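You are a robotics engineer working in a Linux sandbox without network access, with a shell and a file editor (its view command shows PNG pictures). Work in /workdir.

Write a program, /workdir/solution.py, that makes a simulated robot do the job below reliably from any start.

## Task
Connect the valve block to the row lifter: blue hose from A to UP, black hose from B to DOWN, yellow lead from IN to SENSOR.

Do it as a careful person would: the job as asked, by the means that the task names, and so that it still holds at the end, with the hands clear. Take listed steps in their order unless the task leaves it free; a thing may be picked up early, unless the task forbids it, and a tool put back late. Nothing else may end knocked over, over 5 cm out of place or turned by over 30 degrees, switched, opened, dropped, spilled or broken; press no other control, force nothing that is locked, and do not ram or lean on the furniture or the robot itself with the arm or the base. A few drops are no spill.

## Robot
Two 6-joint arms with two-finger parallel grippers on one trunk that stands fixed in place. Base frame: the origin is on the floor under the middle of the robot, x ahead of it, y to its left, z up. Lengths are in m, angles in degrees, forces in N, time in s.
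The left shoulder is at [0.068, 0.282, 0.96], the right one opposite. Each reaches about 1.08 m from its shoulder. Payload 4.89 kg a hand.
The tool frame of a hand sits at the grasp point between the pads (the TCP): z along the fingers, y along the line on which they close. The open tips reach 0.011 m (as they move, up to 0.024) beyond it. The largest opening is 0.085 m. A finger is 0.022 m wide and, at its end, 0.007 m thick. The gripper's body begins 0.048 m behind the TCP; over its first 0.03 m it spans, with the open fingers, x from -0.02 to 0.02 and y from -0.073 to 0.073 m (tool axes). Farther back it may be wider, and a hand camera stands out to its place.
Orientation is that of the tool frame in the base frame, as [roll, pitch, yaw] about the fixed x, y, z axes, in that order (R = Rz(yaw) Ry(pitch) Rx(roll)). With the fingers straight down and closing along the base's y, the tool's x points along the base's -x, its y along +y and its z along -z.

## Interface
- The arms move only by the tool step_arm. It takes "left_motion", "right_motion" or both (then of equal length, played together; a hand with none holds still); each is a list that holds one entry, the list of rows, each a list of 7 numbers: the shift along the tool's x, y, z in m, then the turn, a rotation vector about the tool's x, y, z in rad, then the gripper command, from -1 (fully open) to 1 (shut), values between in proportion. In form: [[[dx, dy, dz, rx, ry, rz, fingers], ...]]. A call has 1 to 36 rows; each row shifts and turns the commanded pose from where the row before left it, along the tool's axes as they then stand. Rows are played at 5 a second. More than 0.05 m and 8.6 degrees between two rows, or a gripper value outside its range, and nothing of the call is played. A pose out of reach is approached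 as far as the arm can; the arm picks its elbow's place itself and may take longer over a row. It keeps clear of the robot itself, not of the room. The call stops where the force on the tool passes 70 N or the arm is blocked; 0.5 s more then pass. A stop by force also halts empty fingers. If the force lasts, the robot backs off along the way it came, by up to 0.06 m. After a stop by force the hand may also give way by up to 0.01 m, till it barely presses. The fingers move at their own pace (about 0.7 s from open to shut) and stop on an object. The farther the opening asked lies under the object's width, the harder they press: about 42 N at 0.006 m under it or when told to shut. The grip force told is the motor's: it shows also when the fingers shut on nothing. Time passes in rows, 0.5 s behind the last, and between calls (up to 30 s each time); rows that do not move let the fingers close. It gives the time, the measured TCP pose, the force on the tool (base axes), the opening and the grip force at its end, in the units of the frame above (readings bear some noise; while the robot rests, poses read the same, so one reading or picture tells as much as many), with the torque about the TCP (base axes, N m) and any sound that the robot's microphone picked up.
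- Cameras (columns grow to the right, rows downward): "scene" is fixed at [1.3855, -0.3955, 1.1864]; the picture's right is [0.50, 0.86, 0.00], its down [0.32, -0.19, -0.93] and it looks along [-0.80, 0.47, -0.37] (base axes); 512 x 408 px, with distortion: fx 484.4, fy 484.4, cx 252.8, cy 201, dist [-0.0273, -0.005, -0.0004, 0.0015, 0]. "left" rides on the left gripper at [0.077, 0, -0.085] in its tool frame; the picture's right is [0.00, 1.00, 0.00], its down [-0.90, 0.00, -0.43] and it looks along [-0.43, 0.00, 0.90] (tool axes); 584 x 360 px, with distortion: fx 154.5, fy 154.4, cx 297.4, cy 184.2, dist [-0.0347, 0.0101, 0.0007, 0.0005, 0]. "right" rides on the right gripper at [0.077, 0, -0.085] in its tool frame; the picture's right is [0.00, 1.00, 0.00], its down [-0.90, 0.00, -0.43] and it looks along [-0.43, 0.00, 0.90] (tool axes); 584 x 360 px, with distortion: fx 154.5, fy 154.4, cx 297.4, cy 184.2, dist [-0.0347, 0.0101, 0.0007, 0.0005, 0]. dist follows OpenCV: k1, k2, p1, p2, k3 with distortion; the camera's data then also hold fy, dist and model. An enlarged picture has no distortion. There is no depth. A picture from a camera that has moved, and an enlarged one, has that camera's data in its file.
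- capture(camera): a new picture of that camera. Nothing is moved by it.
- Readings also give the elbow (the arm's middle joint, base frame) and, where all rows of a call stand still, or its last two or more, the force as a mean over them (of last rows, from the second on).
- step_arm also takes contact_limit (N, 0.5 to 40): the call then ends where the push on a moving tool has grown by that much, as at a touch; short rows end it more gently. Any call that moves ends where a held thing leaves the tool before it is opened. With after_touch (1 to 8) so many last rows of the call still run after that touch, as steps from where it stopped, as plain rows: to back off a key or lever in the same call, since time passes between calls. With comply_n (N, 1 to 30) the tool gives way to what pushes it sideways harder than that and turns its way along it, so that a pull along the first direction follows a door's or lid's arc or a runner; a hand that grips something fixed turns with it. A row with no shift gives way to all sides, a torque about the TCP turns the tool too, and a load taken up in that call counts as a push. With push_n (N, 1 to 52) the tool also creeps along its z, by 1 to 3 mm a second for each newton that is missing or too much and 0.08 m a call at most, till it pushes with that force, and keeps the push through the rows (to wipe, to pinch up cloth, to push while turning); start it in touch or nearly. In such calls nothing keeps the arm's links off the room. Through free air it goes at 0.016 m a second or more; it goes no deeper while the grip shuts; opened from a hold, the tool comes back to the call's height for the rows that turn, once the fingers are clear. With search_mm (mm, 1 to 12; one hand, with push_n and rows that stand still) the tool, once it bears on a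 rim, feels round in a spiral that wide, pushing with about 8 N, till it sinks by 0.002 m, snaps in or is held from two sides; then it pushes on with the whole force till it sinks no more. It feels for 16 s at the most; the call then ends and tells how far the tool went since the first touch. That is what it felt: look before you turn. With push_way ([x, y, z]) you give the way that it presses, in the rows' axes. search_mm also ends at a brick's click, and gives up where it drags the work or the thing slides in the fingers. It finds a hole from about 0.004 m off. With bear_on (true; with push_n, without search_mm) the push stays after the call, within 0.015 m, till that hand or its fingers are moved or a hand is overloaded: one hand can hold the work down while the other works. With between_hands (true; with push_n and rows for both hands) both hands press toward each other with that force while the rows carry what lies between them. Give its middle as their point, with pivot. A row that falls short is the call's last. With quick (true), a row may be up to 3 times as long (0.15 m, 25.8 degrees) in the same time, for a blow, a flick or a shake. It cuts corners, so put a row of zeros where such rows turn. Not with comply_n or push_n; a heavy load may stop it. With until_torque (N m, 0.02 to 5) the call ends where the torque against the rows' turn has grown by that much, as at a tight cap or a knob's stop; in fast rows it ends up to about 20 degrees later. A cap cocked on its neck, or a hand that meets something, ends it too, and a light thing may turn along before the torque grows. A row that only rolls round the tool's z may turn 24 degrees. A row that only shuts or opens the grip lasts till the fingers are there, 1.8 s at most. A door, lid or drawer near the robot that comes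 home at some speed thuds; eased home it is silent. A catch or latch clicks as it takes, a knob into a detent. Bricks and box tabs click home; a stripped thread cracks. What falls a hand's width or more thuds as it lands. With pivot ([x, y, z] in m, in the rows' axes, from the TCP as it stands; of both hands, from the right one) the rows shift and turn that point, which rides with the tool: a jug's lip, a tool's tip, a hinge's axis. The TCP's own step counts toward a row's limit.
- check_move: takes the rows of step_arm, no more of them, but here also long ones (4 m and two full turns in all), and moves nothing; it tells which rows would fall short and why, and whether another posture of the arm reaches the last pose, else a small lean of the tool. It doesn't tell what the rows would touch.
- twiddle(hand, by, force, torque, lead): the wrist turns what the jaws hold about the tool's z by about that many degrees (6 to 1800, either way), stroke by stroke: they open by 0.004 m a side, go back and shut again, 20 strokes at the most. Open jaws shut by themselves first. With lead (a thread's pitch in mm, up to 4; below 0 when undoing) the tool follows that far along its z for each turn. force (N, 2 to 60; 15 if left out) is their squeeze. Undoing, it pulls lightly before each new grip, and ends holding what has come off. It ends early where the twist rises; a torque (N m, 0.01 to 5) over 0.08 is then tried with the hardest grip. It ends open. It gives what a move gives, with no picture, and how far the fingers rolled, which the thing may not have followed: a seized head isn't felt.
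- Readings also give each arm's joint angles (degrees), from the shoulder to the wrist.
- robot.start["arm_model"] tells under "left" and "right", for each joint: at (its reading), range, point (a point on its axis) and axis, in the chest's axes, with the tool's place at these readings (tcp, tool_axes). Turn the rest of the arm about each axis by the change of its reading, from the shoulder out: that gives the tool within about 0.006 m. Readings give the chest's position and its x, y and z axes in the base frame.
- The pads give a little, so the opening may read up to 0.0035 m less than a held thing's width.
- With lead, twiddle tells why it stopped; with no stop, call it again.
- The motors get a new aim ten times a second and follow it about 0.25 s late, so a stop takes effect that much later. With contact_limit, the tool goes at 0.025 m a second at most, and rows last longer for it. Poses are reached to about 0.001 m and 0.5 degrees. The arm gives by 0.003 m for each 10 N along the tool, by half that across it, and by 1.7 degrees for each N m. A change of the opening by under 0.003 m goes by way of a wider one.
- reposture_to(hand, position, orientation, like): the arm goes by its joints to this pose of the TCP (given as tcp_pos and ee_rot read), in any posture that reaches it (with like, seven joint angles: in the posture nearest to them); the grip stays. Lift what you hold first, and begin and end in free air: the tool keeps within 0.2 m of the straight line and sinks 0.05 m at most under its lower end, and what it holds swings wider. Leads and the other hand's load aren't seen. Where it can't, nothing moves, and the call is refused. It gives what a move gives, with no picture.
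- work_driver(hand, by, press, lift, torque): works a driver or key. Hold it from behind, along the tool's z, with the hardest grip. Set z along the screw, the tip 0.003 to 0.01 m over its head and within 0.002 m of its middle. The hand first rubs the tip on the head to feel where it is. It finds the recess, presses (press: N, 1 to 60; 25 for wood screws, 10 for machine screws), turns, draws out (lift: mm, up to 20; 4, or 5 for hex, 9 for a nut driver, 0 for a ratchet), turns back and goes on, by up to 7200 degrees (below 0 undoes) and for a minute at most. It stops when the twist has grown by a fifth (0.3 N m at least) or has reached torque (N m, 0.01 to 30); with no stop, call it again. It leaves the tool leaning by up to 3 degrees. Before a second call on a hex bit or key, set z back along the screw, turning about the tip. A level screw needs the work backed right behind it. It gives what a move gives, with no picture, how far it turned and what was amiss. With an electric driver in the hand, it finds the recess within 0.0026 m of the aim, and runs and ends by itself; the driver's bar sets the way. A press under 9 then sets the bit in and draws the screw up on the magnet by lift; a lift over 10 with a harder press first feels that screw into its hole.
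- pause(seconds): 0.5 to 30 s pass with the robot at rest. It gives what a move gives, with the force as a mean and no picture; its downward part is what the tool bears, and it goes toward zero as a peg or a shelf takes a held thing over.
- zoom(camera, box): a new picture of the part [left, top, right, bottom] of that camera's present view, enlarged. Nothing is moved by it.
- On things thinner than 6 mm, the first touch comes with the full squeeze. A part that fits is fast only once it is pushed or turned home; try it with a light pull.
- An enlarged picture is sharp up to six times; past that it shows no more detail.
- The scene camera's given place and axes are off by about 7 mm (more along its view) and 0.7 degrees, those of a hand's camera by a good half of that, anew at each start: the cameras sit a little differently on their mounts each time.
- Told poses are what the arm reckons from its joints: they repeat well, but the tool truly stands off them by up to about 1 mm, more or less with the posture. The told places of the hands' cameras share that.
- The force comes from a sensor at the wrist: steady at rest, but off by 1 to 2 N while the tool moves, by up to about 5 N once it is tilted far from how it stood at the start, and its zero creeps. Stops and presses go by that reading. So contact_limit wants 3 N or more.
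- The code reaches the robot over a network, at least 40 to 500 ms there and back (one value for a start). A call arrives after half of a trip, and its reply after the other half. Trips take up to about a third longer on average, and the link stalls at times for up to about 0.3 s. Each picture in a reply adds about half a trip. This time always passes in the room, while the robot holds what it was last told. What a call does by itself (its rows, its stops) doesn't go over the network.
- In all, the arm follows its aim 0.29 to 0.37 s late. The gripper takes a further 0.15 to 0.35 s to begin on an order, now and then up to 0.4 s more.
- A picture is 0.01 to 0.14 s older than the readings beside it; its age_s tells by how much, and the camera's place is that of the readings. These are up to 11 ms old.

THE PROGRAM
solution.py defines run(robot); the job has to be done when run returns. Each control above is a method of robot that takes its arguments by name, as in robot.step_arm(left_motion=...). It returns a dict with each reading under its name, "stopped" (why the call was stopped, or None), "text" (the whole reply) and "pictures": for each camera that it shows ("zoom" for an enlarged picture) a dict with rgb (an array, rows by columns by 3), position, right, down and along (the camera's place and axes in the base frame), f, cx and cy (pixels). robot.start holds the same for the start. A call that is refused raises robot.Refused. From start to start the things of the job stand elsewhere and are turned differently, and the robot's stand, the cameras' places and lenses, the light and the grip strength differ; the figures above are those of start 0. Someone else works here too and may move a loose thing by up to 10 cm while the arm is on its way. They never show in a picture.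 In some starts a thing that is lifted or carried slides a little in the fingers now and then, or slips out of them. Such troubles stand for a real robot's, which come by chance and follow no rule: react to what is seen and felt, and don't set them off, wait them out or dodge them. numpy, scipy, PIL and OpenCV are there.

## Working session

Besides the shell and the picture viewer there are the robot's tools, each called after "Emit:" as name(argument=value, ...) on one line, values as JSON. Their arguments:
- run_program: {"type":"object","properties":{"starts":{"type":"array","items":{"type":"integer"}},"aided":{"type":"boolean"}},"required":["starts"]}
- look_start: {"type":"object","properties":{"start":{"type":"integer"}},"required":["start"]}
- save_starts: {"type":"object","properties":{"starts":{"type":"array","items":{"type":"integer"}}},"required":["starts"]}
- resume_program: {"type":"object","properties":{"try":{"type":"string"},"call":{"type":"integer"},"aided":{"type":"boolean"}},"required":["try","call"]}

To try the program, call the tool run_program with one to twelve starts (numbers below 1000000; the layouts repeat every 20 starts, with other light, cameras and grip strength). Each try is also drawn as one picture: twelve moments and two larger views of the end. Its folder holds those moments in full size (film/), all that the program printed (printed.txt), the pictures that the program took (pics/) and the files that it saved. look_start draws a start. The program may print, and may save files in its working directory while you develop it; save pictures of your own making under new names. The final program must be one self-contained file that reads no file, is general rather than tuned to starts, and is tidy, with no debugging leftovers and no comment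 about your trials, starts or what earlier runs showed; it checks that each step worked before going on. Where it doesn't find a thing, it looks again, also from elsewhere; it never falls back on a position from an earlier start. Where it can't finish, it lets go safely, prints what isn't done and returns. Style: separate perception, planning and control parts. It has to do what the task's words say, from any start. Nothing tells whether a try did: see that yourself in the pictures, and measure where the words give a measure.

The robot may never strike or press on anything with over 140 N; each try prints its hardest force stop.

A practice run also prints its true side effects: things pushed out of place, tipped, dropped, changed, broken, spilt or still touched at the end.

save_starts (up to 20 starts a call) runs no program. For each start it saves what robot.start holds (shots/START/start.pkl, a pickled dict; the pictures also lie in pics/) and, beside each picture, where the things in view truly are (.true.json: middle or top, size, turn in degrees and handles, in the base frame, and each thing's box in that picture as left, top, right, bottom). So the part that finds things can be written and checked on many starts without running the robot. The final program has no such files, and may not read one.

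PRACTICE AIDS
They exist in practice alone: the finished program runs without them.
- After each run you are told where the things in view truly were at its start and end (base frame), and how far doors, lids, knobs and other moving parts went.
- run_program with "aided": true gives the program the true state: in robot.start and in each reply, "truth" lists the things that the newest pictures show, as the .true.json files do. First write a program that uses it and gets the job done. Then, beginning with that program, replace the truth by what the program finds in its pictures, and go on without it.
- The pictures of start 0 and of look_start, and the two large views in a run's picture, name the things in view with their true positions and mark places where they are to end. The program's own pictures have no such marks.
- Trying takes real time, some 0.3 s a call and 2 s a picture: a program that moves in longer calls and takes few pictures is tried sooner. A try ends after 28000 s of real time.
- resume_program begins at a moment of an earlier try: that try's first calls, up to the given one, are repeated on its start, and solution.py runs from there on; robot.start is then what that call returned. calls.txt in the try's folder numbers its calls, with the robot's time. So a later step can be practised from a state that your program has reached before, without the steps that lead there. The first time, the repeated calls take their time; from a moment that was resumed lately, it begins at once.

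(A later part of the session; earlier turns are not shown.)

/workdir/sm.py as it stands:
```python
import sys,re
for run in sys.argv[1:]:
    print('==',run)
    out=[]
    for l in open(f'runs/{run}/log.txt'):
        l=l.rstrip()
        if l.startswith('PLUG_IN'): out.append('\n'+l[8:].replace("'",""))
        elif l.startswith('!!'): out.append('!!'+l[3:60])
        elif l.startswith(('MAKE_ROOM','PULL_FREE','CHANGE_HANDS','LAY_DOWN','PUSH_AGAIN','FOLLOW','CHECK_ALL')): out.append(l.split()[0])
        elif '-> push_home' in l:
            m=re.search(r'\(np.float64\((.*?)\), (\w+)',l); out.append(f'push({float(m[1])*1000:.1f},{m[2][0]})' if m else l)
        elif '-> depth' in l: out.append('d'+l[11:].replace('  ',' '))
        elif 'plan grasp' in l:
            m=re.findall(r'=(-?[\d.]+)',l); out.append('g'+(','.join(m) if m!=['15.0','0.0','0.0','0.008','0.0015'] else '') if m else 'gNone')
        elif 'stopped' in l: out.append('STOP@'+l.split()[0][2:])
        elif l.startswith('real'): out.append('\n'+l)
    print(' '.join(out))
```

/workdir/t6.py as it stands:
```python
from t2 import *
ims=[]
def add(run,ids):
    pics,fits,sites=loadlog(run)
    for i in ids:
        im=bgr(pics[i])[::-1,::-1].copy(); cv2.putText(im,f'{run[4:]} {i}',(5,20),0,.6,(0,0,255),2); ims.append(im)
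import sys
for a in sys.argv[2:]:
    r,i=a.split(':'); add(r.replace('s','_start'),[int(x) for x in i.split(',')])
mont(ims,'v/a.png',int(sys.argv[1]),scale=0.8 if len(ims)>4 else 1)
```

View /workdir/v/a.png

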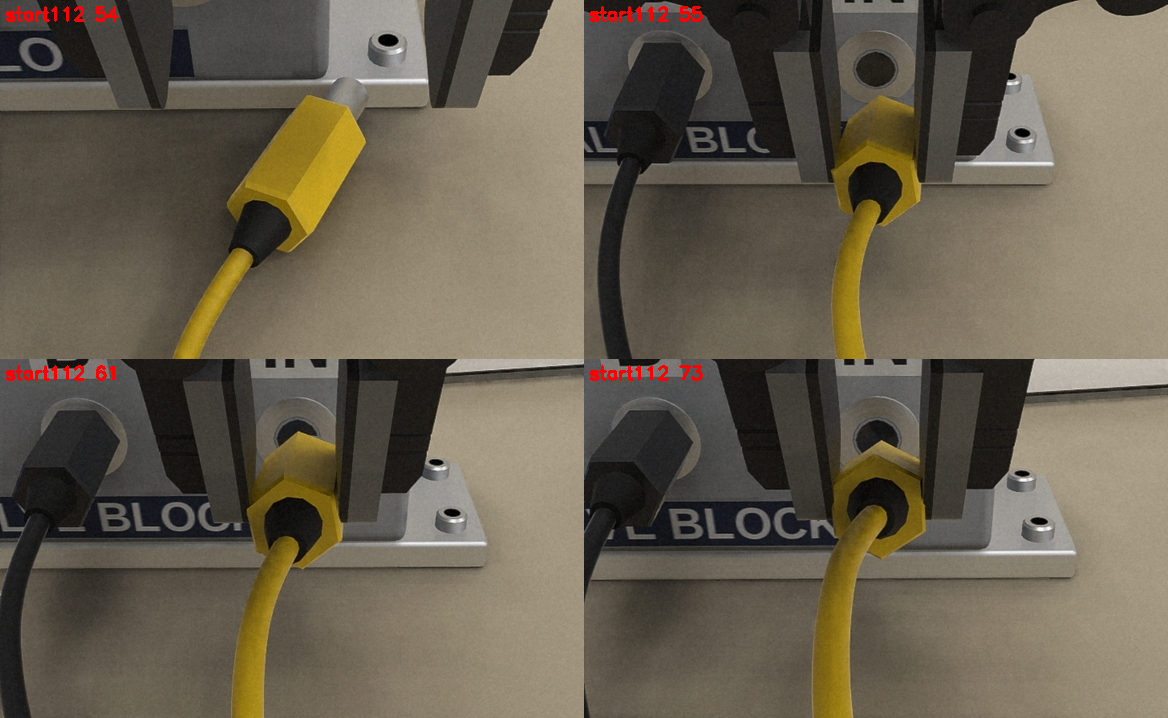

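```bash
cd /workdir && cat t2.py | head -60; cat src/12_plugs.py
```

```text
from ld import *
import json
def runname(s): return f'{"008" if s<10 else "009"}_start{s}'
def ortho(pics,site,step=0.0014,h=0.004):
    xs=np.arange(0.2,-0.3,-step); ys=np.arange(0.48,-0.48,-step)
    P=site.bench.to_world(np.stack(np.broadcast_arrays(xs[:,None],ys[None,:],h),-1))
    best=np.full(P.shape[:2],9.0); out=np.zeros(P.shape,'f4')
    for p in pics:
        d=np.linalg.norm(P[...,:2]-p.camera.origin[:2],axis=-1)+9*~p.covers(P)
        m=d<best; out[m]=p.sample(P,p.rgb)[m]; best[m]=d[m]
    return np.ascontiguousarray(out[...,::-1].astype('u1'))
def px(site,P,step=0.0014):
    l=site.bench.to_local(P); return (int((0.48-l[1])/step),int((0.2-l[0])/step))
if __name__=='__main__':
  ims=[]
  for s in range(20):
    pics,_,sites=loadlog(runname(s)); site=sites['right']
    im=ortho(pics[:3],site)
    T={}
    for c in ['scene','left','right']:
        for t in json.load(open(f'shots/{s}/pics/000_{c}.true.json'))['things']: T[t['name']+str(t['centre'])]=t
    line=f'{s:2d} bench {np.round(site.bench.origin,3)} {site.bench.heading:.0f} '
    for t in T.values():
        l=site.bench.to_local(t['centre'])
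        if 'chart' in t['name']:
            F=Frame.level(t['centre'],t['yaw']); sx,sy,_=t['size']
            cs=[F.to_world([a*sx/2,b*sy/2,0]) for a,b in((-1,-1),(1,-1),(1,1),(-1,1))]
            cv2.polylines(im,[np.array([px(site,c) for c in cs])],True,(0,0,255),1)
            line+=f'chart {np.round(l[:2],3)} {t["yaw"]+90-site.bench.heading:.0f} '
        if 'cartridge' in t['name']: line+=f'cart {np.round(l[:2],2)} '
    for t in T.values():
        l=site.bench.to_local(t['centre'])
        if 'plug' in t['name']: line+=f'{t["name"][:3]}({l[0]*1000:.0f},{l[1]*1000:.0f}) '
    for n,p in site.ports.items():
        cv2.circle(im,px(site,p.origin),3,(0,255,0),-1)
    cv2.putText(im,str(s),(10,30),0,1,(0,0,255),2)
    print(line); ims.append(im)
  mont(ims[:10],'v/a.png',2); mont(ims[10:],'v/b.png',2)
# -- Leads and plugs -------------------------------------------------------------------

def colour_masks(picture, bench, over_bench=True):
    """How blue, yellow, black and metal-grey each pixel is (0 to 1), judged against the bench's
    colour. Black is less warm than a shadow on the bench; so is the floor, which is left out."""
    points = bench_points(bench, (-0.2, -0.4), (-0.02, 0.4), 0.004, 0.0)
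    smooth = blur(picture.rgb, 0.7)
    seen = picture.sample(points, smooth)[picture.covers(points)]
    if len(seen) < 100:
        seen = smooth.reshape(-1, 3)
    ratio = (smooth + 4) / (np.median(seen[seen.sum(axis=1) >= np.median(seen.sum(axis=1))], axis=0) + 4)
    blueness = (ratio[..., 2] - ratio[..., 0]) / (ratio[..., 2] + ratio[..., 0] + 0.25)
    masks = {"blue": np.clip((blueness - 0.22) / 0.14, 0, 1), "yellow": np.clip((-blueness - 0.18) / 0.14, 0, 1)}
    darkness = 0.5 + 2 * np.clip(blueness, 0, 0.08) - ratio[..., 1]
    plain = 1 - cv2.dilate(masks["blue"] + masks["yellow"], np.ones((3, 3)))
    masks["black"] = np.clip(darkness / 0.14, 0, 1) * plain
    masks["metal"] = np.clip((blueness - 0.02) / 0.03, 0, 1) * (plain - masks["black"])
    if over_bench:
        masks["black"] *= convex_cover((np.abs(blueness) < 0.035) & (ratio[..., 1] > 0.55))
    return masks


def convex_cover(mask):
    """The convex hull of a mask's larger patches, as a mask."""
    cover = np.zeros(mask.shape, np.uint8)
    patches = cv2.findNonZero((blur(mask.astype(np.float32), 2.5) > 0.8).astype(np.uint8))
    if patches is not None:
        cv2.fillConvexPoly(cover, cv2.convexHull(patches), 1)
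    return cv2.dilate(cover, np.ones((5, 5), np.uint8))


def bench_points(bench, low, high, step, height):
    """A grid of points at a height over the bench, between two corners in its frame."""
    flat = grid(np.arange(low[0], high[0], step), np.arange(low[1], high[1], step))
    return bench.to_world(np.dstack([flat, np.full(flat.shape[:2], height)]))


def plug_pattern(picture, masks, colour, origins, headings):
    """How much like a lying plug of a colour the picture looks, for every origin and heading."""
    def share(mask, xs, ys):
        local = np.array([(x, y, 0.0) for x in xs for y in ys])
        offsets = np.array([Frame.level(np.zeros(3), heading).to_world(local) for heading in headings])
        points = origins[:, None, None] + offsets
        return picture.sample(points.reshape(len(origins), -1, 3), mask).reshape(points.shape[:3]).mean(axis=2)

    own = masks[colour]
    body = share(own, np.linspace(-0.025, -0.003, 5), (-0.006, 0.0, 0.006))
    beside = share(own, np.linspace(-0.03, 0.002, 5), (-0.0135, 0.0135))
    ahead = share(own, (0.007, 0.011, 0.016), (-0.005, 0.0, 0.005))
    shoulders = share(own, (-0.036, -0.041), (-0.0075, 0.0075))
    boot = share(masks["black"], (-0.0325, -0.035), (-0.0015, 0.0015))
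    cable = share(own, (-0.04, -0.044, -0.048), (0.0,))
    pin = share(masks["metal"], (0.005, 0.008, 0.011), (0.0,))
    return 0.6 * body + 0.2 * boot + 0.15 * (cable + pin) - 0.5 * beside - 0.3 * ahead - 0.2 * shoulders


def find_plugs(picture, site, colour, filled_ports):
    """The rough frames of the plugs of a colour that lie loose on the bench, the best first."""
    bench = site.bench
    known = [port.to_world([-BODY_LENGTH / 2, 0, 0]) for port in filled_ports]
    masks = colour_masks(picture, bench)
    step = 0.002
    points = bench_points(bench, (-0.45, -0.65), (0.15, 0.65), step, BODY_FLAT)
    filled = blur(picture.sample(points, masks[colour]) * picture.covers(points), 0.004 / step)
    labels, count = ndimage.label(filled > 0.7)
    headings = np.arange(0.0, 360.0, 10.0)
    shifts = np.dstack([grid(*[np.arange(-0.022, 0.0221, 0.002)] * 2), np.zeros((23, 23))]).reshape(-1, 3)
    plugs = []
    for label in range(1, count + 1):
        blob = points[labels == label]
        middle = blob.mean(axis=0)
        sight = (middle - picture.camera.origin) / np.linalg.norm(middle - picture.camera.origin)
        if (len(blob) * step ** 2 > 0.0012
                or any(np.linalg.norm(np.cross(point - middle, sight)) < 0.012 for point in known)
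                or site.distance(middle + 0.006 * UP - sight * np.linspace(0, 0.15, 30)[:, None]).min() < 0):
            continue
        scores = plug_pattern(picture, masks, colour, middle + shifts, headings)
        place, turn = np.unravel_index(np.argmax(scores), scores.shape)
        if scores[place, turn] > 0.6:
            plugs.append((float(scores[place, turn]), Frame.level(middle + shifts[place], headings[turn])))
    return [plug for _, plug in sorted(plugs, key=lambda plug: -plug[0])]


class Solid:
    """A convex solid round the plug's axis, given by rings (x, radius)."""

    def __init__(self, rings, sides):
        angles = np.arange(sides) * 2 * np.pi / sides
        corners = np.array([[(x, radius * np.cos(angle), radius * np.sin(angle)) for angle in angles] for x, radius in rings])
        following = np.roll(corners, -1, axis=1)
        walls = np.cross(following[:-1] - corners[:-1], corners[1:] - corners[:-1])
        walls /= np.linalg.norm(walls, axis=-1, keepdims=True)
        self.round = sides > 6
        self.corners, self.following, self.walls = corners, following, walls
        self.normals = np.vstack([walls.reshape(-1, 3), [[-1, 0, 0], [1, 0, 0]]])
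        self.offsets = np.concatenate([np.sum(walls * corners[:-1], axis=-1).ravel(), [-rings[0][0], rings[-1][0]]])

    def edges(self, eye):
        """The edges that may show from a point, as (start, end, is on the outline)."""
        facing = self.normals @ eye > self.offsets
        walls = facing[:-2].reshape(self.walls.shape[:2])
        bands = np.vstack([np.full(walls.shape[1], facing[-2]), walls, np.full(walls.shape[1], facing[-1])])
        across = zip(self.corners.reshape(-1, 3), self.following.reshape(-1, 3), (bands[:-1] != bands[1:]).ravel())
        along = zip(self.corners[:-1].reshape(-1, 3), self.corners[1:].reshape(-1, 3),
                    (walls != np.roll(walls, 1, axis=1)).ravel())
        return list(across) + [edge for edge in along if edge[2] or not self.round]

    def hides(self, points, eye):
        slopes = (points - eye) @ self.normals.T
        shares = (self.offsets - self.normals @ eye) / np.where(np.abs(slopes) < 1e-12, 1e-12, slopes)
        enter = np.where(slopes < 0, shares, -np.inf).max(axis=-1)
        leave = np.where(slopes >= 0, shares, np.inf).min(axis=-1)
        return (enter < leave) & (enter < 0.998)


def plug_solids(colour):
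    bevel = 0.0008
    body = Solid([(-BODY_LENGTH, BODY_CORNER - bevel), (-BODY_LENGTH + bevel, BODY_CORNER),
                  (-bevel, BODY_CORNER), (0.0, BODY_CORNER - bevel)], 6)
    boot = Solid([(-BODY_LENGTH - BOOT_LENGTH, BOOT_RADII[1]), (-BODY_LENGTH, BOOT_RADII[0])], 20)
    radius = PIN_RADIUS[colour]
    pin = Solid([(0.0, radius), (PIN_LENGTH - bevel, radius), (PIN_LENGTH, radius - bevel)], 20)
    return body, boot, pin


def plug_edges(solids, eye, spacing=0.001):
    """Points on the plug's visible edges, the edges' directions there, and weights."""
    points, tangents, weights = [], [], []
    for solid, trust in zip(solids, (1.0, 0.6, 0.4)):
        for start, end, outline in solid.edges(eye):
            length = np.linalg.norm(end - start)
            count = max(1, round(length / spacing))
            ring = abs(end[0] - start[0]) < 1e-9
            points.append(start + (np.arange(count)[:, None] + 0.5) / count * (end - start))
            tangents.append(np.tile((end - start) / length, (count, 1)))
            weights.append(np.full(count, trust * length / count * (1.0 if outline else 0.35 if ring else 0.7)))
    points, tangents, weights = np.vstack(points), np.vstack(tangents), np.concatenate(weights)
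    shown = ~np.any([solid.hides(points, eye) for solid in solids], axis=0)
    return points[shown], tangents[shown], weights[shown]


def edge_field(picture):
    """Per pixel the edge's strength times (cos, sin) of twice its normal's angle. Strong and
    faint edges count alike, as long as they stand out from the grain."""
    log = blur(np.log(picture.rgb + 25.0), 1.1)
    gx, gy = cv2.Sobel(log, cv2.CV_32F, 1, 0), cv2.Sobel(log, cv2.CV_32F, 0, 1)
    xx, xy, yy = (gx * gx).sum(axis=2), (gx * gy).sum(axis=2), (gy * gy).sum(axis=2)
    power = xx + yy
    scale = ndimage.maximum_filter(power, size=5) + 6 * np.median(power)
    return np.dstack([xx - yy, 2 * xy]) / scale[..., None]


def fit_plug(picture, colour, guess, spread, doubt, slot=np.inf):
    """Fits a plug's edges to a picture by annealed sampling. `spread` is how far to search and
    `doubt` how far the guess may well be off, both as for Frame.nudged. Of a plug between the
    pads, only the edges within a slot's width count. Returns (match from 0 to 1, frame)."""
    random = np.random.default_rng(0)
    solids = plug_solids(colour)
    camera = guess.inverse() @ picture.camera

    def matches(changes, mean, softness):
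        current = ROOM.nudged(mean)
        points, tangents, weights = plug_edges(solids, current.to_local(camera.origin))
        flat = (picture.project(current.to_world(points + 1e-4 * tangents), camera)
                - picture.project(current.to_world(points), camera))
        weights = weights * np.linalg.norm(flat, axis=1) * (np.abs(points @ current.axes.T @ camera.axes[:, 0]) < slot / 2)
        angle = 2 * np.arctan2(flat[:, 0], -flat[:, 1])
        turns = Rotation.from_rotvec(changes[:, 3:]).as_matrix()
        pixels = picture.project(points @ turns.transpose(0, 2, 1) + changes[:, None, :3], camera)
        sigma = softness * picture.focal / np.linalg.norm(camera.origin)
        field = sample_pixels(blur(picture.edges, sigma) * np.hypot(1, sigma / 0.9) if sigma else picture.edges, pixels)
        return np.clip(field[..., 0] * np.cos(angle) + field[..., 1] * np.sin(angle), 0, 1) @ weights / weights.sum()

    mean, covariance = np.zeros(6), np.diag(np.square(spread))
    for softness in (0.0009, 0.0007, 0.0005, 0.0004, 0.0003, 0.0002, 0.00015, 0.0001, 0, 0, 0, 0, 0, 0):
        changes = random.multivariate_normal(mean, covariance, 900)
        worth = matches(changes, mean, softness) - 0.006 * np.sum(np.square(changes / doubt), axis=1)
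        best = changes[np.argsort(-worth)[:45]]
        mean, covariance = best.mean(axis=0), 0.25 * covariance + np.cov(best.T)
    return float(matches(mean[None], mean, 0)[0]), guess.nudged(mean)


def colour_share(picture, site, plug, colour):
    """How much of the upper side of a plug's body has a colour."""
    points = plug.to_world([[(x, 0.0, 0.0) for x in np.linspace(-0.02, -0.002, 10)]]) + BODY_FLAT * UP
    return float(picture.sample(points, colour_masks(picture, site.bench, over_bench=False)[colour]).mean())


@dataclass(frozen=True)
class Clutter:
    """Points of the bench that are taken, as seen from above."""
    points: np.ndarray
    tall: np.ndarray              # which of them stand higher than a cable that lies flat
    own: np.ndarray               # which have the colour of the lead that is dealt with
    loose: np.ndarray             # which belong to an earlier lead's end that is yet to be lifted to its port

    @cached_property
    def loose_points(self):
        return KDTree(self.points[self.loose])

    def only(self, chosen):
        return Clutter(self.points[chosen], self.tall[chosen], self.own[chosen], self.loose[chosen])

    def with_tall(self, points):
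        none = np.zeros(len(points), bool)
        return Clutter(np.vstack([self.points, points]), np.r_[self.tall, ~none], np.r_[self.own, none], np.r_[self.loose, none])


def find_clutter(pictures, site, filled, plug, colour, step=0.0015):
    """Everything but one plug that lies on the bench. Other plugs, cables that hang from the
    filled ports and cables that lie across this plug count as tall."""
    points = bench_points(site.bench, (-0.3, -0.48), (0.12, 0.48), step, 2 * CABLE_RADIUS)
    nearest = np.argmin([np.linalg.norm(points - picture.camera.origin, axis=-1) + ~picture.covers(points)
                         for picture in pictures], axis=0)
    seen = {name: np.zeros(nearest.shape, bool) for name in (*COLOURS, "metal")}
    body, whole = np.zeros((2, *nearest.shape), bool)
    for index, picture in enumerate(pictures):
        shown = (nearest == index) & picture.covers(points)
        for name, mask in colour_masks(picture, site.bench).items():
            seen[name] |= shown & (picture.sample(points, mask) > (0.25 if name == "blue" else 0.6))
        near = shown & (np.linalg.norm(points - plug.origin, axis=-1) < 0.06)
        hidden = [solid.hides(plug.to_local(points[near]), plug.to_local(picture.camera.origin)) for solid in plug_solids(colour)]
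        body[near], whole[near] = hidden[0] & ~hidden[1], np.any(hidden, axis=0)
    foreign = np.any([seen[name] for name in COLOURS if name != colour], axis=0)
    across = foreign & ndimage.binary_erosion(body)
    beside = ~ndimage.binary_dilation(whole, iterations=2)
    taken = ndimage.binary_opening((seen[colour] | foreign) & beside | across, np.ones((2, 2))) | seen["blue"] & beside
    bodies = ndimage.binary_opening(taken, np.ones((7, 7)))
    pins = ndimage.binary_opening(seen["metal"] & beside, np.ones((3, 3))) & ndimage.binary_dilation(bodies, iterations=14)
    tall = across | pins | ndimage.binary_dilation(bodies, iterations=3)
    loose = np.zeros_like(taken)
    for lead, name in PLUGS:
        if name in filled:
            tall |= seen[lead] & (np.linalg.norm(points - site.ports[name].origin, axis=-1) < 0.1)
        elif COLOURS.index(lead) < COLOURS.index(colour):
            along = site.along(site.ports[name].origin)
            loose |= seen[lead] & (np.sign(along) * (site.bench.to_local(points)[..., 1] - along) > -0.03)
    taken |= pins
    return Clutter(points[taken], tall[taken], seen[colour][taken], loose[taken])


def trace_cable(picture, site, plug, colour, length=0.3, step=0.004):
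    """Level frames along the cable behind a plug, a step apart, each pointing toward the plug.
    A beam search follows the cable's colour, also under other cables."""
    masks = colour_masks(picture, site.bench)
    worth = blur(1.3 * masks[colour] + 0.4 * np.max([masks[name] for name in COLOURS], axis=0), 1.0) - 0.6
    turns = np.arange(-20.0, 21.0, 4.0)
    boot = plug.to_world([-PLUG_LENGTH, 0.0, 0.0])
    sight = boot - picture.camera.origin
    paths = np.array([[[*(boot + sight * (2 * CABLE_RADIUS - site.height(boot)) / sight[2]), plug.heading]]])
    scores, best = np.zeros(1), (0.0, paths[0])
    for _ in range(int(length / step)):
        headings = paths[:, -1, 3:] + turns
        points = paths[:, -1, None, :3] - step * np.dstack([np.cos(np.radians(headings)), np.sin(np.radians(headings)), 0 * headings])
        totals = scores[:, None] + np.where(picture.covers(points), picture.sample(points, worth), -0.6) - (turns / 30) ** 2
        order = np.argsort(-totals.ravel())
        cells = np.round(np.dstack([points[..., :2] / 0.001, headings / 8]).reshape(-1, 3))
        kept = np.unravel_index(order[np.sort(np.unique(cells[order], axis=0, return_index=True)[1])[:400]], totals.shape)
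        paths = np.concatenate([paths[kept[0]], np.column_stack([points[kept], headings[kept]])[:, None]], axis=1)
        scores = totals[kept]
        best = max(best, (scores[0], paths[0]), key=lambda entry: entry[0])
    return [Frame.level(row[:3], row[3]) for row in best[1]]
```

```bash
cd /workdir && cat src/21_plan.py
```

```text
TILTS = (15.0, 8.0, 22.0, 30.0, 38.0)   # of the wrist, back from a plug's pin; the handiest first
ROLLS = (0.0, 8.0, -8.0, 16.0, -16.0, 24.0, -24.0)     # about a port's axis, to lengthen the reach
TWISTS = (0.0, 12.0, -12.0, 24.0, -24.0)               # of the fingers from a lying plug's axis
FULL_HOLDS = (0.0, 0.005)               # how far the fingers are set back on a plug that is to go in
END_HOLDS = (-0.008, -0.013, -0.018, 0.011)            # and on one that is only moved
SAFE_HEIGHT = 0.135                     # of the TCP over the bench: the fingers pass over the blocks
STAND_OFF = PIN_LENGTH + 0.012          # from the face to the body's front, before a push
RELEASE_OPENING = 0.028
CABLE_OPENING = 0.018
SQUEEZE_OPENING = 0.011                 # grips a plug hard, yet can't let the fingers shut over its top
NEAR_STRETCH = 0.18                     # of a cable: so much moves along when its plug is laid aside
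LOW_TIPS, HIGH_TIPS = 0.0015, 0.0045    # over the bench: high fingertips pass over a flat cable
NO_CLUTTER = Clutter(np.zeros((0, 3)), *np.zeros((3, 0), bool))


def gripper_points(gap):
    """Points on the outside of the gripper and its camera, in the tool's frame."""
    tip, pad = fingertip_reach(gap), gap / 2
    finger = [(FINGER_HALF_WIDTH, pad, tip), (FINGER_HALF_WIDTH, pad + FINGER_THICKNESS, tip),
              (0.008, pad + 0.015, tip - 0.008), (FINGER_HALF_WIDTH, pad + FINGER_THICKNESS, tip - 0.02),
              (0.008, pad + 0.017, tip - 0.028), (0.0195, pad + 0.017, tip - 0.04), (0.0195, pad, tip - 0.04),
              (0.0135, pad + 0.034, tip - 0.047), (0.0135, pad / 2 + 0.052, -0.044), (0.0135, 0.07, -0.06),
              (0.0135, 0.068, -0.078), (0.02, 0.03, -0.048), (0.02, 0.0, -0.048)]
    body = [(x, y, z) for x, y in ((0.04, 0.0), (0.03, 0.03), (0.0, 0.045)) for z in (-0.078, -0.11, -0.15)]
    body += [(0.075, 0.02, -0.078), (0.075, 0.02, -0.12)]
    mirrored = [(side * x, other * y, z) for x, y, z in finger + body for side in (1, -1) for other in (1, -1)]
    return np.array(mirrored + [(0.102, y, z) for y in (-0.016, 0.016) for z in (-0.08, -0.11)])


def plug_corners(plug, margin=0.0):
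    """The corners of a box round a plug."""
    size = BODY_CORNER + margin
    return plug.to_world(list(product((-PLUG_LENGTH - margin, PIN_LENGTH + margin), (-size, size), (-size, size))))


def tool_for_corner(corner, heading, tilt, gap):
    """The tool pose that has the rear edge of its fingertips, the lowest one, at a point."""
    tool = Frame.tool(corner, heading, tilt)
    return tool.shifted(-tool.axes @ [FINGER_HALF_WIDTH, 0.0, fingertip_reach(gap)])


def lean_of(held):
    """The tool's tilt at which a plug, given in the tool's frame, lies level."""
    return np.degrees(np.arctan2(held.axes[2, 0], -held.axes[0, 0]))


def tool_holding(place, held, depth=0.0):
    """The tool pose that brings a held plug in line with a frame, such as a port's, with
    the front of its body at a depth beyond the frame's origin."""
    tool = Frame.tool([depth, 0.0, 0.0], -np.degrees(np.arcsin(held.axes[1, 0])), lean_of(held))
    return place @ tool.shifted(-tool.axes @ held.origin)


@dataclass(frozen=True)
class Grasp:
    """A hold on a plug's body. With a twist, the plug turns into line as the fingers close."""
    tilt: float = TILTS[0]
    twist: float = 0.0
    set_back: float = 0.0
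    play: float = 0.008
    tips: float = LOW_TIPS

    @property
    def opening(self):
        return 2 * (BODY_CORNER + FINGER_HALF_WIDTH * abs(np.sin(np.radians(self.twist))) + self.play)

    def tool(self, site, plug):
        reach = FINGER_HALF_WIDTH * np.cos(np.radians(self.tilt))
        middle = plug.to_world([-0.004 - self.set_back - reach, 0.0, 0.0])
        sink = min(0.006 + 0.006 * np.sin(np.radians(self.tilt)), site.height(middle) - self.tips)
        heading = plug.heading + self.twist
        return tool_for_corner(middle - reach * direction(heading) - sink * UP, heading, self.tilt, 2 * BODY_CORNER)

    def held(self, site, plug):
        """The plug's frame in the tool's, once the fingers have closed."""
        return replace(self, twist=0.0).tool(site, plug).inverse() @ plug


def bezier(corners, count):
    """Points along the smooth curve that some corners span."""
    share = np.linspace(0.0, 1.0, count)[:, None]
    while len(corners) > 1:
        corners = [(1 - share) * first + share * second for first, second in zip(corners, corners[1:])]
    return corners[0]


def hanging_cable(first, second):
    """Points along the bow that a lead will make between two ports."""
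    for arm in np.arange(0.02, 0.4, 0.005):
        bow = bezier([port.to_world([-PLUG_LENGTH - out, 0, 0])
                      for port, out in ((first, 0), (first, arm), (second, arm), (second, 0))], 200)
        if np.linalg.norm(np.diff(bow, axis=0), axis=1).sum() > CABLE_LENGTH - 0.01:
            break
    return np.vstack([bow] + [np.linspace(port.origin, port.to_world([-PLUG_LENGTH, 0, 0]), 20) for port in (first, second)])


def likeness(pull, other):
    """How alike two pulls are, each given by its first and last tool pose: from 0 to 1."""
    ways = [heading_of(end.origin - grip.origin) for grip, end in (pull, other)]
    apart = np.linalg.norm(pull[0].origin - other[0].origin)
    return float(np.exp(-(wrap(ways[0] - ways[1]) / 50) ** 2 - (apart / 0.1) ** 2))


@dataclass(frozen=True)
class Planner:
    """Chooses poses for one arm among the blocks, the plugs that sit in ports and the clutter."""
    arm: Arm
    site: Site
    filled_ports: list
    clutter: Clutter = NO_CLUTTER

    def clearance(self, tool, gap):
        """How far the gripper keeps from the blocks, the things round them and the seated plugs."""
        points = tool.to_world(gripper_points(gap))
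        seated = [box_distance(port.to_local(points), (-0.045, -0.009, -0.009), (0.0, 0.009, 0.009)) for port in self.filled_ports]
        return float(np.min([self.site.distance(points), *seated]))

    def room(self, tool, gap):
        """The least clearance on the way straight down to a pose."""
        return min(self.clearance(tool.shifted(rise * UP), gap) for rise in (0.0, 0.015, 0.03, 0.05))

    def reaches_from_above(self, tool):
        return self.arm.reaches(tool) and self.arm.reaches(Frame(self.site.at_height(tool.origin, SAFE_HEIGHT + 0.015), tool.axes))

    def clutter_under(self, tool, opening, margin):
        """How many tall points of the clutter, and how many in all, lie under or between the fingertips."""
        tips = Frame.level(tool.to_world([0.0, 0.0, fingertip_reach(opening)]), tool_angles(tool)[0])
        local = np.abs(tips.to_local(self.clutter.points))
        under = (local[:, 0] < FINGER_HALF_WIDTH + margin) & (local[:, 1] < opening / 2 + FINGER_THICKNESS + margin)
        return int(np.count_nonzero(under & self.clutter.tall)), int(np.count_nonzero(under))

    # -- At a port ---------------------------------------------------------------------

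    def way_in(self, port, held):
        """The port's frame, rolled as far as the arm needs to push a held plug in, or None."""
        for roll in ROLLS:
            way = port.nudged([0.0, 0.0, 0.0, np.radians(roll), 0.0, 0.0])
            if (self.clearance(tool_holding(way, held), RELEASE_OPENING) > -0.001
                    and self.arm.reaches(tool_holding(way, held, 0.015))
                    and self.reaches_from_above(tool_holding(way, held, -STAND_OFF))):
                return way
        return None

    def hold_at(self, port):
        """A hold on a plug that sticks in a port: the way in and the plug's frame in the tool's, or None."""
        for tilt in TILTS:
            held = Grasp(tilt, set_back=0.001).held(self.site, port)
            if way := self.way_in(port, held):
                return way, held
        return None

    def ports_in_reach(self):
        return sum(self.hold_at(port) is not None for port in self.site.ports.values())

    # -- On the bench ------------------------------------------------------------------

    def grasp(self, plug, port=None):
        """The best grasp of a lying plug, or None. Given a port, it has to suit that too."""
        near = replace(self, clutter=self.clutter.only(np.linalg.norm(self.clutter.points - plug.origin, axis=1) < 0.08))
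        options = []
        set_backs = FULL_HOLDS if port else FULL_HOLDS + END_HOLDS
        for values in product(TILTS, TWISTS, set_backs, (0.008, 0.004), (LOW_TIPS, HIGH_TIPS)):
            grasp = Grasp(*values)
            tool = grasp.tool(self.site, plug)
            bite = (plug.to_world([-BODY_LENGTH / 2, 0, 0]) - tool.to_world([0, 0, fingertip_reach(2 * BODY_CORNER)]))[2]
            tall, any_height = near.clutter_under(tool, grasp.opening, 0.002)
            if bite < -0.001 or (tall if grasp.tips == HIGH_TIPS else any_height) > 2:
                continue
            room = self.room(tool, grasp.opening)
            if room > 0.002:
                cost = (abs(grasp.tilt - TILTS[0]) / 10 + abs(grasp.twist) / 10 + abs(grasp.set_back) / 0.004
                        + (0.008 - grasp.play) / 0.006 + max(0.002 - bite, 0) / 0.001 + max(0.008 - room, 0) / 0.002
                        + any_height / 100 + near.clutter_under(tool, grasp.opening, 0.008)[0] / 30)
                options.append((cost, grasp, tool))
        for _, grasp, tool in sorted(options, key=lambda option: option[0])[:40]:
            if self.reaches_from_above(tool) and (port is None or self.way_in(port, grasp.held(self.site, plug))):
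                return grasp
        return None

    def crowding(self, plug):
        """How hard it would be to grasp a plug at a place: 0 in the open, infinite where it can't be done."""
        tool = Grasp().tool(self.site, plug)
        room = self.room(tool, Grasp().opening)
        if (room < 0.006 or self.site.distance(plug_corners(plug)).min() < 0.004
                or box_distance(self.site.bench.to_local(plug_corners(plug)), *WORK_AREA).max() > 0.005
                or self.clutter_under(tool, Grasp().opening, 0.006)[0]):
            return np.inf
        return (max(0.02 - room, 0) / 0.01 + self.clutter_under(tool, Grasp().opening, 0.008)[1] / 60
                + self.clutter_under(tool, Grasp().opening, 0.025)[0] / 40)

    def foreseeing(self, connections):
        """The planner as it will be once the pairs of ports are connected."""
        cables = np.vstack([hanging_cable(*pair) for pair in connections])
        return replace(self, filled_ports=[port for pair in connections for port in pair], clutter=self.clutter.with_tall(cables))

    def would_wind(self, plug, port):
        """Whether a plug would have to be carried over two or more seated leads to get to its port.
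        With its cable under them, that would tie them together."""
        ends = sorted([self.site.along(plug.origin), self.site.along(port.origin)])
        return sum(ends[0] < self.site.along(filled.origin) < ends[1] for filled in self.filled_ports) >= 2

    def is_hemmed_in(self, plug, port):
        """Whether a plug lies under the seated leads near their ports, or would wind round them."""
        middle = plug.to_world([-BODY_LENGTH / 2, 0.0, 0.0])
        tool = Grasp().tool(self.site, plug)
        near_port = any(np.linalg.norm((middle - filled.origin)[:2]) < 0.125 for filled in self.filled_ports)
        return self.would_wind(plug, port) or near_port and self.clutter_under(tool, Grasp().opening, 0.018)[0] > 0

    def tangling(self, cable, margin=0.0):
        """The cost of a cable, given as points from its plug on, for crossing a lead that will be
        lifted first and would take the plug along. The nearer to the plug, the higher."""
        lengths = np.linalg.norm(np.diff(cable, axis=0, prepend=cable[:1]), axis=1).cumsum()
        crossed = self.clutter.loose_points.query(cable)[0] < 2 * CABLE_RADIUS + margin
        return (NEAR_STRETCH - lengths[crossed].min(initial=NEAR_STRETCH)) / 0.03

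    def place_near(self, port, cable_at, highest_cost=np.inf):
        """A place near its port where a plug can be laid and grasped again, or None. Beyond its
        first stretch the cable will stay at a given point."""
        options = []
        front = self.site.bench.to_world([-0.24, 0.0, 0.0])
        for depth, along in product(np.arange(-0.175, 0.0, 0.015), np.arange(-0.18, 0.181, 0.015)):
            spot = self.site.at_height(port.to_world([depth, along, 0.0]), BODY_FLAT)
            for turn in (0.0, 25.0, -25.0, 50.0, -50.0):
                place = Frame.level(spot, heading_of(spot - front) + turn)
                if not self.would_wind(place, port) and np.linalg.norm(spot - cable_at) < NEAR_STRETCH + 0.06:
                    awkward = abs(along) / 0.08 + abs(turn) / 50 + max(-0.07 - depth, 0) / 0.08
                    cable = bezier([spot, place.to_world([-0.1, 0.0, 0.0]), cable_at], 50)
                    options.append((self.crowding(place) + self.tangling(cable, 0.008) + awkward, place))
        for cost, place in sorted(options, key=lambda option: option[0])[:200]:
            if cost < highest_cost and self.reaches_from_above(Grasp().tool(self.site, place)):
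                return place
        return None

    def cable_grips(self, cable):
        """Tool poses that pinch a traced cable, each with the cable's length up to the plug."""
        spacing = np.linalg.norm(cable[1].origin - cable[0].origin)
        for index in range(4, len(cable) - 2, 2):
            for twist, tilt in product((0.0, 20.0, -20.0), (5.0, 20.0, 35.0)):
                middle = Frame.level(self.site.at_height(cable[index].origin, 0.0), cable[index].heading + twist)
                grip = tool_for_corner(middle.to_world([-FINGER_HALF_WIDTH * np.cos(np.radians(tilt)), 0.0, 0.0]),
                                       middle.heading, tilt, 2 * CABLE_RADIUS)
                if (self.clutter_under(grip, CABLE_OPENING, 0.002)[1] <= 2 and self.room(grip, CABLE_OPENING) > 0.004
                        and self.reaches_from_above(grip)):
                    yield grip, index * spacing
                    break

    def pull(self, plug, cable, snags, random, bundled):
        """How to draw a plug into the open by its cable, given as traced: the tool poses at the grip
        and at the end of the pull, or None. If bundled, a cable that lies against it may be pinched
        too. The choice varies from call to call, and shuns pulls like those that have snagged."""
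        site, clutter = self.site, self.clutter
        line = np.array([frame.origin for frame in cable])
        off_line = np.linalg.norm(clutter.points[:, None, :2] - line[None, :, :2], axis=-1).min(axis=1)
        pinched = (off_line < 0.006) & clutter.own | (off_line < CABLE_OPENING / 2) & ~clutter.tall & bundled
        others = replace(self, clutter=clutter.only(~pinched))
        boot = site.at_height(plug.to_world([-PLUG_LENGTH, 0.0, 0.0]), BODY_FLAT)
        options = []
        grips = islice(others.cable_grips(cable), 0, 15 + 6 * len(snags), 3)
        for (grip, length), turn, travel in product(grips, np.arange(-90.0, 91.0, 15.0), (0.04, 0.07, 0.1, 0.14, 0.18, 0.22)):
            heading = heading_of(boot - grip.origin) + turn
            drawn = Frame.level(boot - (travel - PLUG_LENGTH) * direction(heading), heading)
            end = tool_for_corner(site.at_height(boot - (travel + length + FINGER_HALF_WIDTH) * direction(heading), 0.012),
                                  heading, tool_angles(grip)[1], 2 * CABLE_RADIUS)
            if box_distance(site.bench.to_local(end.origin), *WORK_AREA) < 0.06:
                catches = site.distance(np.linspace(boot, drawn.origin, 12)[2:]).min() < BODY_CORNER
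                risk = 3 * catches + 4 * sum(likeness((grip, end), snag) for snag in snags)
                effort = travel / 0.12 + length / 0.1 + abs(turn) / 60
                options.append((min(others.crowding(drawn), 8.0) + risk + effort + random.uniform(0.0, 1.0), grip, end))
        for _, grip, end in sorted(options, key=lambda option: option[0]):
            way = straight_way(self.arm, grip.shifted(0.012 * UP), end, 0.015)
            if (all(self.clearance(tool, CABLE_OPENING) > 0.004 and others.clutter_under(tool, 0.0, 0.0)[0] <= 2 for tool in way)
                    and self.reaches_from_above(end)):
                return grip, end
        return None

    def carry(self, start, goal, held, height):
        """The tool poses that take a held plug from a start to a goal at a height over the bench,
        or None if that way is not clear."""
        lifted, over = (tool.shifted((height - self.site.height(tool.to_world(held.origin))) * UP) for tool in (start, goal))
        clear = all(self.clearance(tool, 2 * BODY_CORNER) > 0.002 and self.site.distance(plug_corners(tool @ held)).min() > 0.002
                    for tool in straight_way(self.arm, lifted, over, 0.01))
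        return [lifted, over, goal] if clear else None

    # -- Views -------------------------------------------------------------------------

    def view_from_above(self, mount, target, height):
        """A tool pose from which the camera looks down on a point, as steeply as the arm's reach allows."""
        outward = heading_of(target - self.arm.base)
        for back, tilt, facing in product((0.0, 0.05, 0.1, 0.15, 0.22), (0.0, 15.0, 30.0), (self.site.bench.heading, outward)):
            tool = tool_with_camera_at(mount, self.site.at_height(target - back * direction(outward), height), facing, tilt)
            sight = (tool @ mount).to_local(target)
            if -0.65 < sight[1] / sight[2] < 0.0 and self.clearance(tool, FULL_OPENING) > 0.012 and self.arm.reaches(tool):
                return tool
        return None


def tool_with_camera_at(mount, position, heading, tilt):
    tool = Frame.tool(position, heading, tilt)
    return tool.shifted(-tool.axes @ mount.origin)


def calibration_views(arm, mount, block):
    """Tool poses that see a block's holes from well-spread sides."""
    for side, rise, distance, tilt in ((0, 38, 0.24, 36), (35, 42, 0.22, 22), (-35, 42, 0.22, 22), (0, 55, 0.21, 0)):
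        away = -direction(block.heading + side) * np.cos(np.radians(rise)) + UP * np.sin(np.radians(rise))
        tools = (tool_with_camera_at(mount, block.origin + (distance + more) * away, block.heading + side, tilt)
                 for more in (0.0, 0.04, 0.08))
        yield from islice(filter(arm.reaches, tools), 1)
```

```bash
cd /workdir && python3 sm.py 020_start109 | sed -E 's/ d\[[^]]*\]//g' | cut -c1-260 | tail -30; grep -n -B9 "!! pull_free the fingers hold no cable" runs/020_start109/log.txt | cut -c1-200
```

```text
== 020_start109
MAKE_ROOM g15.0,-12.0,0.0,0.008,0.0015 LAY_DOWN g22.0,24.0,0.0,0.008,0.0045 LAY_DOWN g15.0,-24.0,0.0,0.008,0.0015 LAY_DOWN 
[blue, A] g push(0.5,T) 
[blue, UP] g push(1.3,T) MAKE_ROOM 
[black, B] g push(0.7,T) 
[black, DOWN] g15.0,24.0,0.005,0.008,0.0015 push(0.5,T) MAKE_ROOM 
[yellow, IN] gNone gNone PULL_FREE STOP@478.9 !!pull_free the fingers hold no cable: they stand 0.4 mm ap !!plug_in the fingers hold no cable: they stand 0.4 mm apar 
[yellow, IN] gNone gNone PULL_FREE STOP@512.3 !!pull_free the fingers hold no cable: they stand 0.0 mm ap !!plug_in the fingers hold no cable: they stand 0.0 mm apar 
[yellow, IN] gNone gNone PULL_FREE STOP@547.7 STOP@553.6 
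[yellow, IN] gNone gNone PULL_FREE STOP@589.1 !!pull_free the fingers hold no cable: they stand 0.0 mm ap !!plug_in the fingers hold no cable: they stand 0.0 mm apar 
[yellow, IN] gNone gNone PULL_FREE STOP@626.4 !!pull_free the fingers hold no cable: they stand 0.0 mm ap !!plug_in the fingers hold no cable: they stand 0.0 mm apar 
[yellow, IN] gNone gNone PULL_FREE STOP@657.4 STOP@662.8 
[yellow, IN] gNone gNone PULL_FREE STOP@694.8 
[yellow, IN] g15.0,0.0,0.0,0.008,0.0045 push(1.7,T) 
[yellow, SENSOR] gNone gNone PULL_FREE STOP@783.2 
[yellow, SENSOR] g push(1.4,T) CHECK_ALL 
[blue, A] PUSH_AGAIN push(0.6,F) CHECK_ALL 
real 1268 from 17:58:53 cpu 71 rss 219
360-  t=468.6 r n=5 [] [46.3, 174.0, 216.8] h=-0.1 t=0.1 F=[-0.6, -0.3, -0.9] gap=0.0852 miss=1.5  
361-  t=470.0 r n=3 [] [45.6, 175.2, 215.6] h=-0.1 t=0.1 F=[-0.6, -0.3, -0.4] gap=0.0852 miss=0.4  
362-   trace pic 53 76
363-   plan pull ['B(-124,53,25.2 h-93)', 'B(-203,-103,37.2 h-128)'] 0.2s
364-  t=475.1 r n=18 [] [-125.3, 53.6, 40.1] h=87.1 t=5.0 F=[-0.3, -0.3, -0.1] gap=0.0184 miss=1.4  
365-  t=476.4 r n=3 [] [-123.3, 53.0, 40.2] h=87.1 t=5.0 F=[-0.2, -0.5, -0.4] gap=0.0184 miss=0.7  
366-  t=478.9 r n=12 ['cont'] [-123.4, 53.0, 28.0] h=87.1 t=5.1 F=[-0.2, -0.1, 1.6] gap=0.0184 miss=0.0 stopped in row 10 (right hand): the force on the tool changed by as much as was asked; the comma
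367-  t=480.3 r n=3 [] [-123.4, 53.0, 28.4] h=87.1 t=5.0 F=[-0.4, -0.6, 0.4] gap=0.0184 miss=0.1  
368-  t=481.7 r n=1 [] [-123.5, 53.1, 28.5] h=87.1 t=5.0 F=[-0.5, -0.6, 0.0] gap=0.0004 miss=0.1  
369:!! pull_free the fingers hold no cable: they stand 0.4 mm apart
--
388-   plan grasp None 0.1s
389-PULL_FREE ['yellow']
390-  t=504.1 r n=5 [] [54.8, 199.9, 216.1] h=0.2 t=0.4 F=[-0.5, -0.5, -1.0] gap=0.0852 miss=0.6  
391-   trace pic 57 76
392-   plan pull ['B(-123,61,25.2 h-76)', 'B(-161,-166,37.2 h-116)'] 0.2s
393-  t=509.8 r n=20 [] [-122.5, 60.9, 40.1] h=103.8 t=5.0 F=[-0.4, -0.6, -0.7] gap=0.0184 miss=0.6  
394-  t=512.3 r n=12 ['cont'] [-122.3, 61.0, 28.1] h=103.8 t=5.0 F=[-0.1, -0.5, 1.1] gap=0.0184 miss=0.0 stopped in row 10 (right hand): the force on the tool changed by as much as was asked; the comm
395-  t=513.7 r n=3 [] [-122.3, 61.0, 28.5] h=103.8 t=5.0 F=[-0.6, -0.4, -0.2] gap=0.0184 miss=0.1  
396-  t=515.0 r n=1 [] [-122.6, 61.1, 28.9] h=103.8 t=5.0 F=[-0.4, -0.0, -0.5] gap=0.0 miss=0.4  
397:!! pull_free the fingers hold no cable: they stand 0.0 mm apart
--
448-PULL_FREE ['yellow']
449-  t=579.6 r n=5 [] [24.2, 188.5, 215.9] h=0.1 t=-0.1 F=[-0.3, -0.7, -0.9] gap=0.0852 miss=0.5  
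450-   trace pic 65 76
451-   plan pull ['B(-128,65,25.2 h-76)', 'B(-245,10,37.2 h-155)'] 0.2s
452-  t=585.2 r n=20 [] [-129.4, 64.3, 40.4] h=104.1 t=5.0 F=[-0.4, -0.7, -0.8] gap=0.018 miss=1.2  
453-  t=586.5 r n=3 [] [-128.4, 65.2, 40.5] h=104.1 t=4.8 F=[-0.1, -1.3, -1.0] gap=0.018 miss=0.4  
454-  t=589.1 r n=12 ['cont'] [-128.1, 64.9, 28.3] h=104.1 t=4.8 F=[0.0, -0.4, 0.9] gap=0.018 miss=0.0 stopped in row 10 (right hand): the force on the tool changed by as much as was asked; the comman
455-  t=590.4 r n=3 [] [-128.2, 64.8, 28.7] h=104.1 t=4.8 F=[-0.1, -0.6, 0.0] gap=0.018 miss=0.1  
456-  t=591.8 r n=1 [] [-128.3, 64.9, 28.8] h=104.1 t=4.8 F=[-0.4, -0.2, -0.7] gap=0.0 miss=0.1  
457:!! pull_free the fingers hold no cable: they stand 0.0 mm apart
--
478-  t=615.1 r n=5 [] [32.0, 197.7, 215.5] h=-0.2 t=0.1 F=[0.0, -0.8, -1.4] gap=0.0852 miss=1.0  
479-  t=616.4 r n=3 [] [32.9, 197.4, 215.6] h=-0.2 t=0.1 F=[-0.4, -0.5, -1.4] gap=0.0852 miss=0.3  
480-   trace pic 69 76
481-   plan pull ['B(-128,66,25.2 h-71)', 'B(-246,12,37.2 h-155)'] 0.3s
482-  t=622.5 r n=21 [] [-127.1, 65.6, 40.2] h=108.7 t=5.1 F=[-0.3, -0.8, -0.2] gap=0.0184 miss=1.0  
483-  t=623.8 r n=3 [] [-127.9, 66.8, 40.6] h=108.7 t=4.9 F=[0.0, -1.1, -0.6] gap=0.0184 miss=0.7  
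484-  t=626.4 r n=12 ['cont'] [-127.7, 66.3, 27.8] h=108.7 t=4.9 F=[0.0, -0.3, 1.2] gap=0.0184 miss=0.0 stopped in row 10 (right hand): the force on the tool changed by as much as was asked; the comma
485-  t=627.8 r n=3 [] [-127.8, 65.8, 28.3] h=108.7 t=4.9 F=[-0.1, -0.4, -0.3] gap=0.0184 miss=0.6  
486-  t=629.2 r n=1 [] [-128.0, 66.0, 28.6] h=108.7 t=4.9 F=[-0.1, -1.0, -0.5] gap=0.0 miss=0.5  
487:!! pull_free the fingers hold no cable: they stand 0.0 mm apart
```

```bash
cd /workdir && python3 t6.py 2 020s109:52,53,57,65
```

```text
(no output)
```

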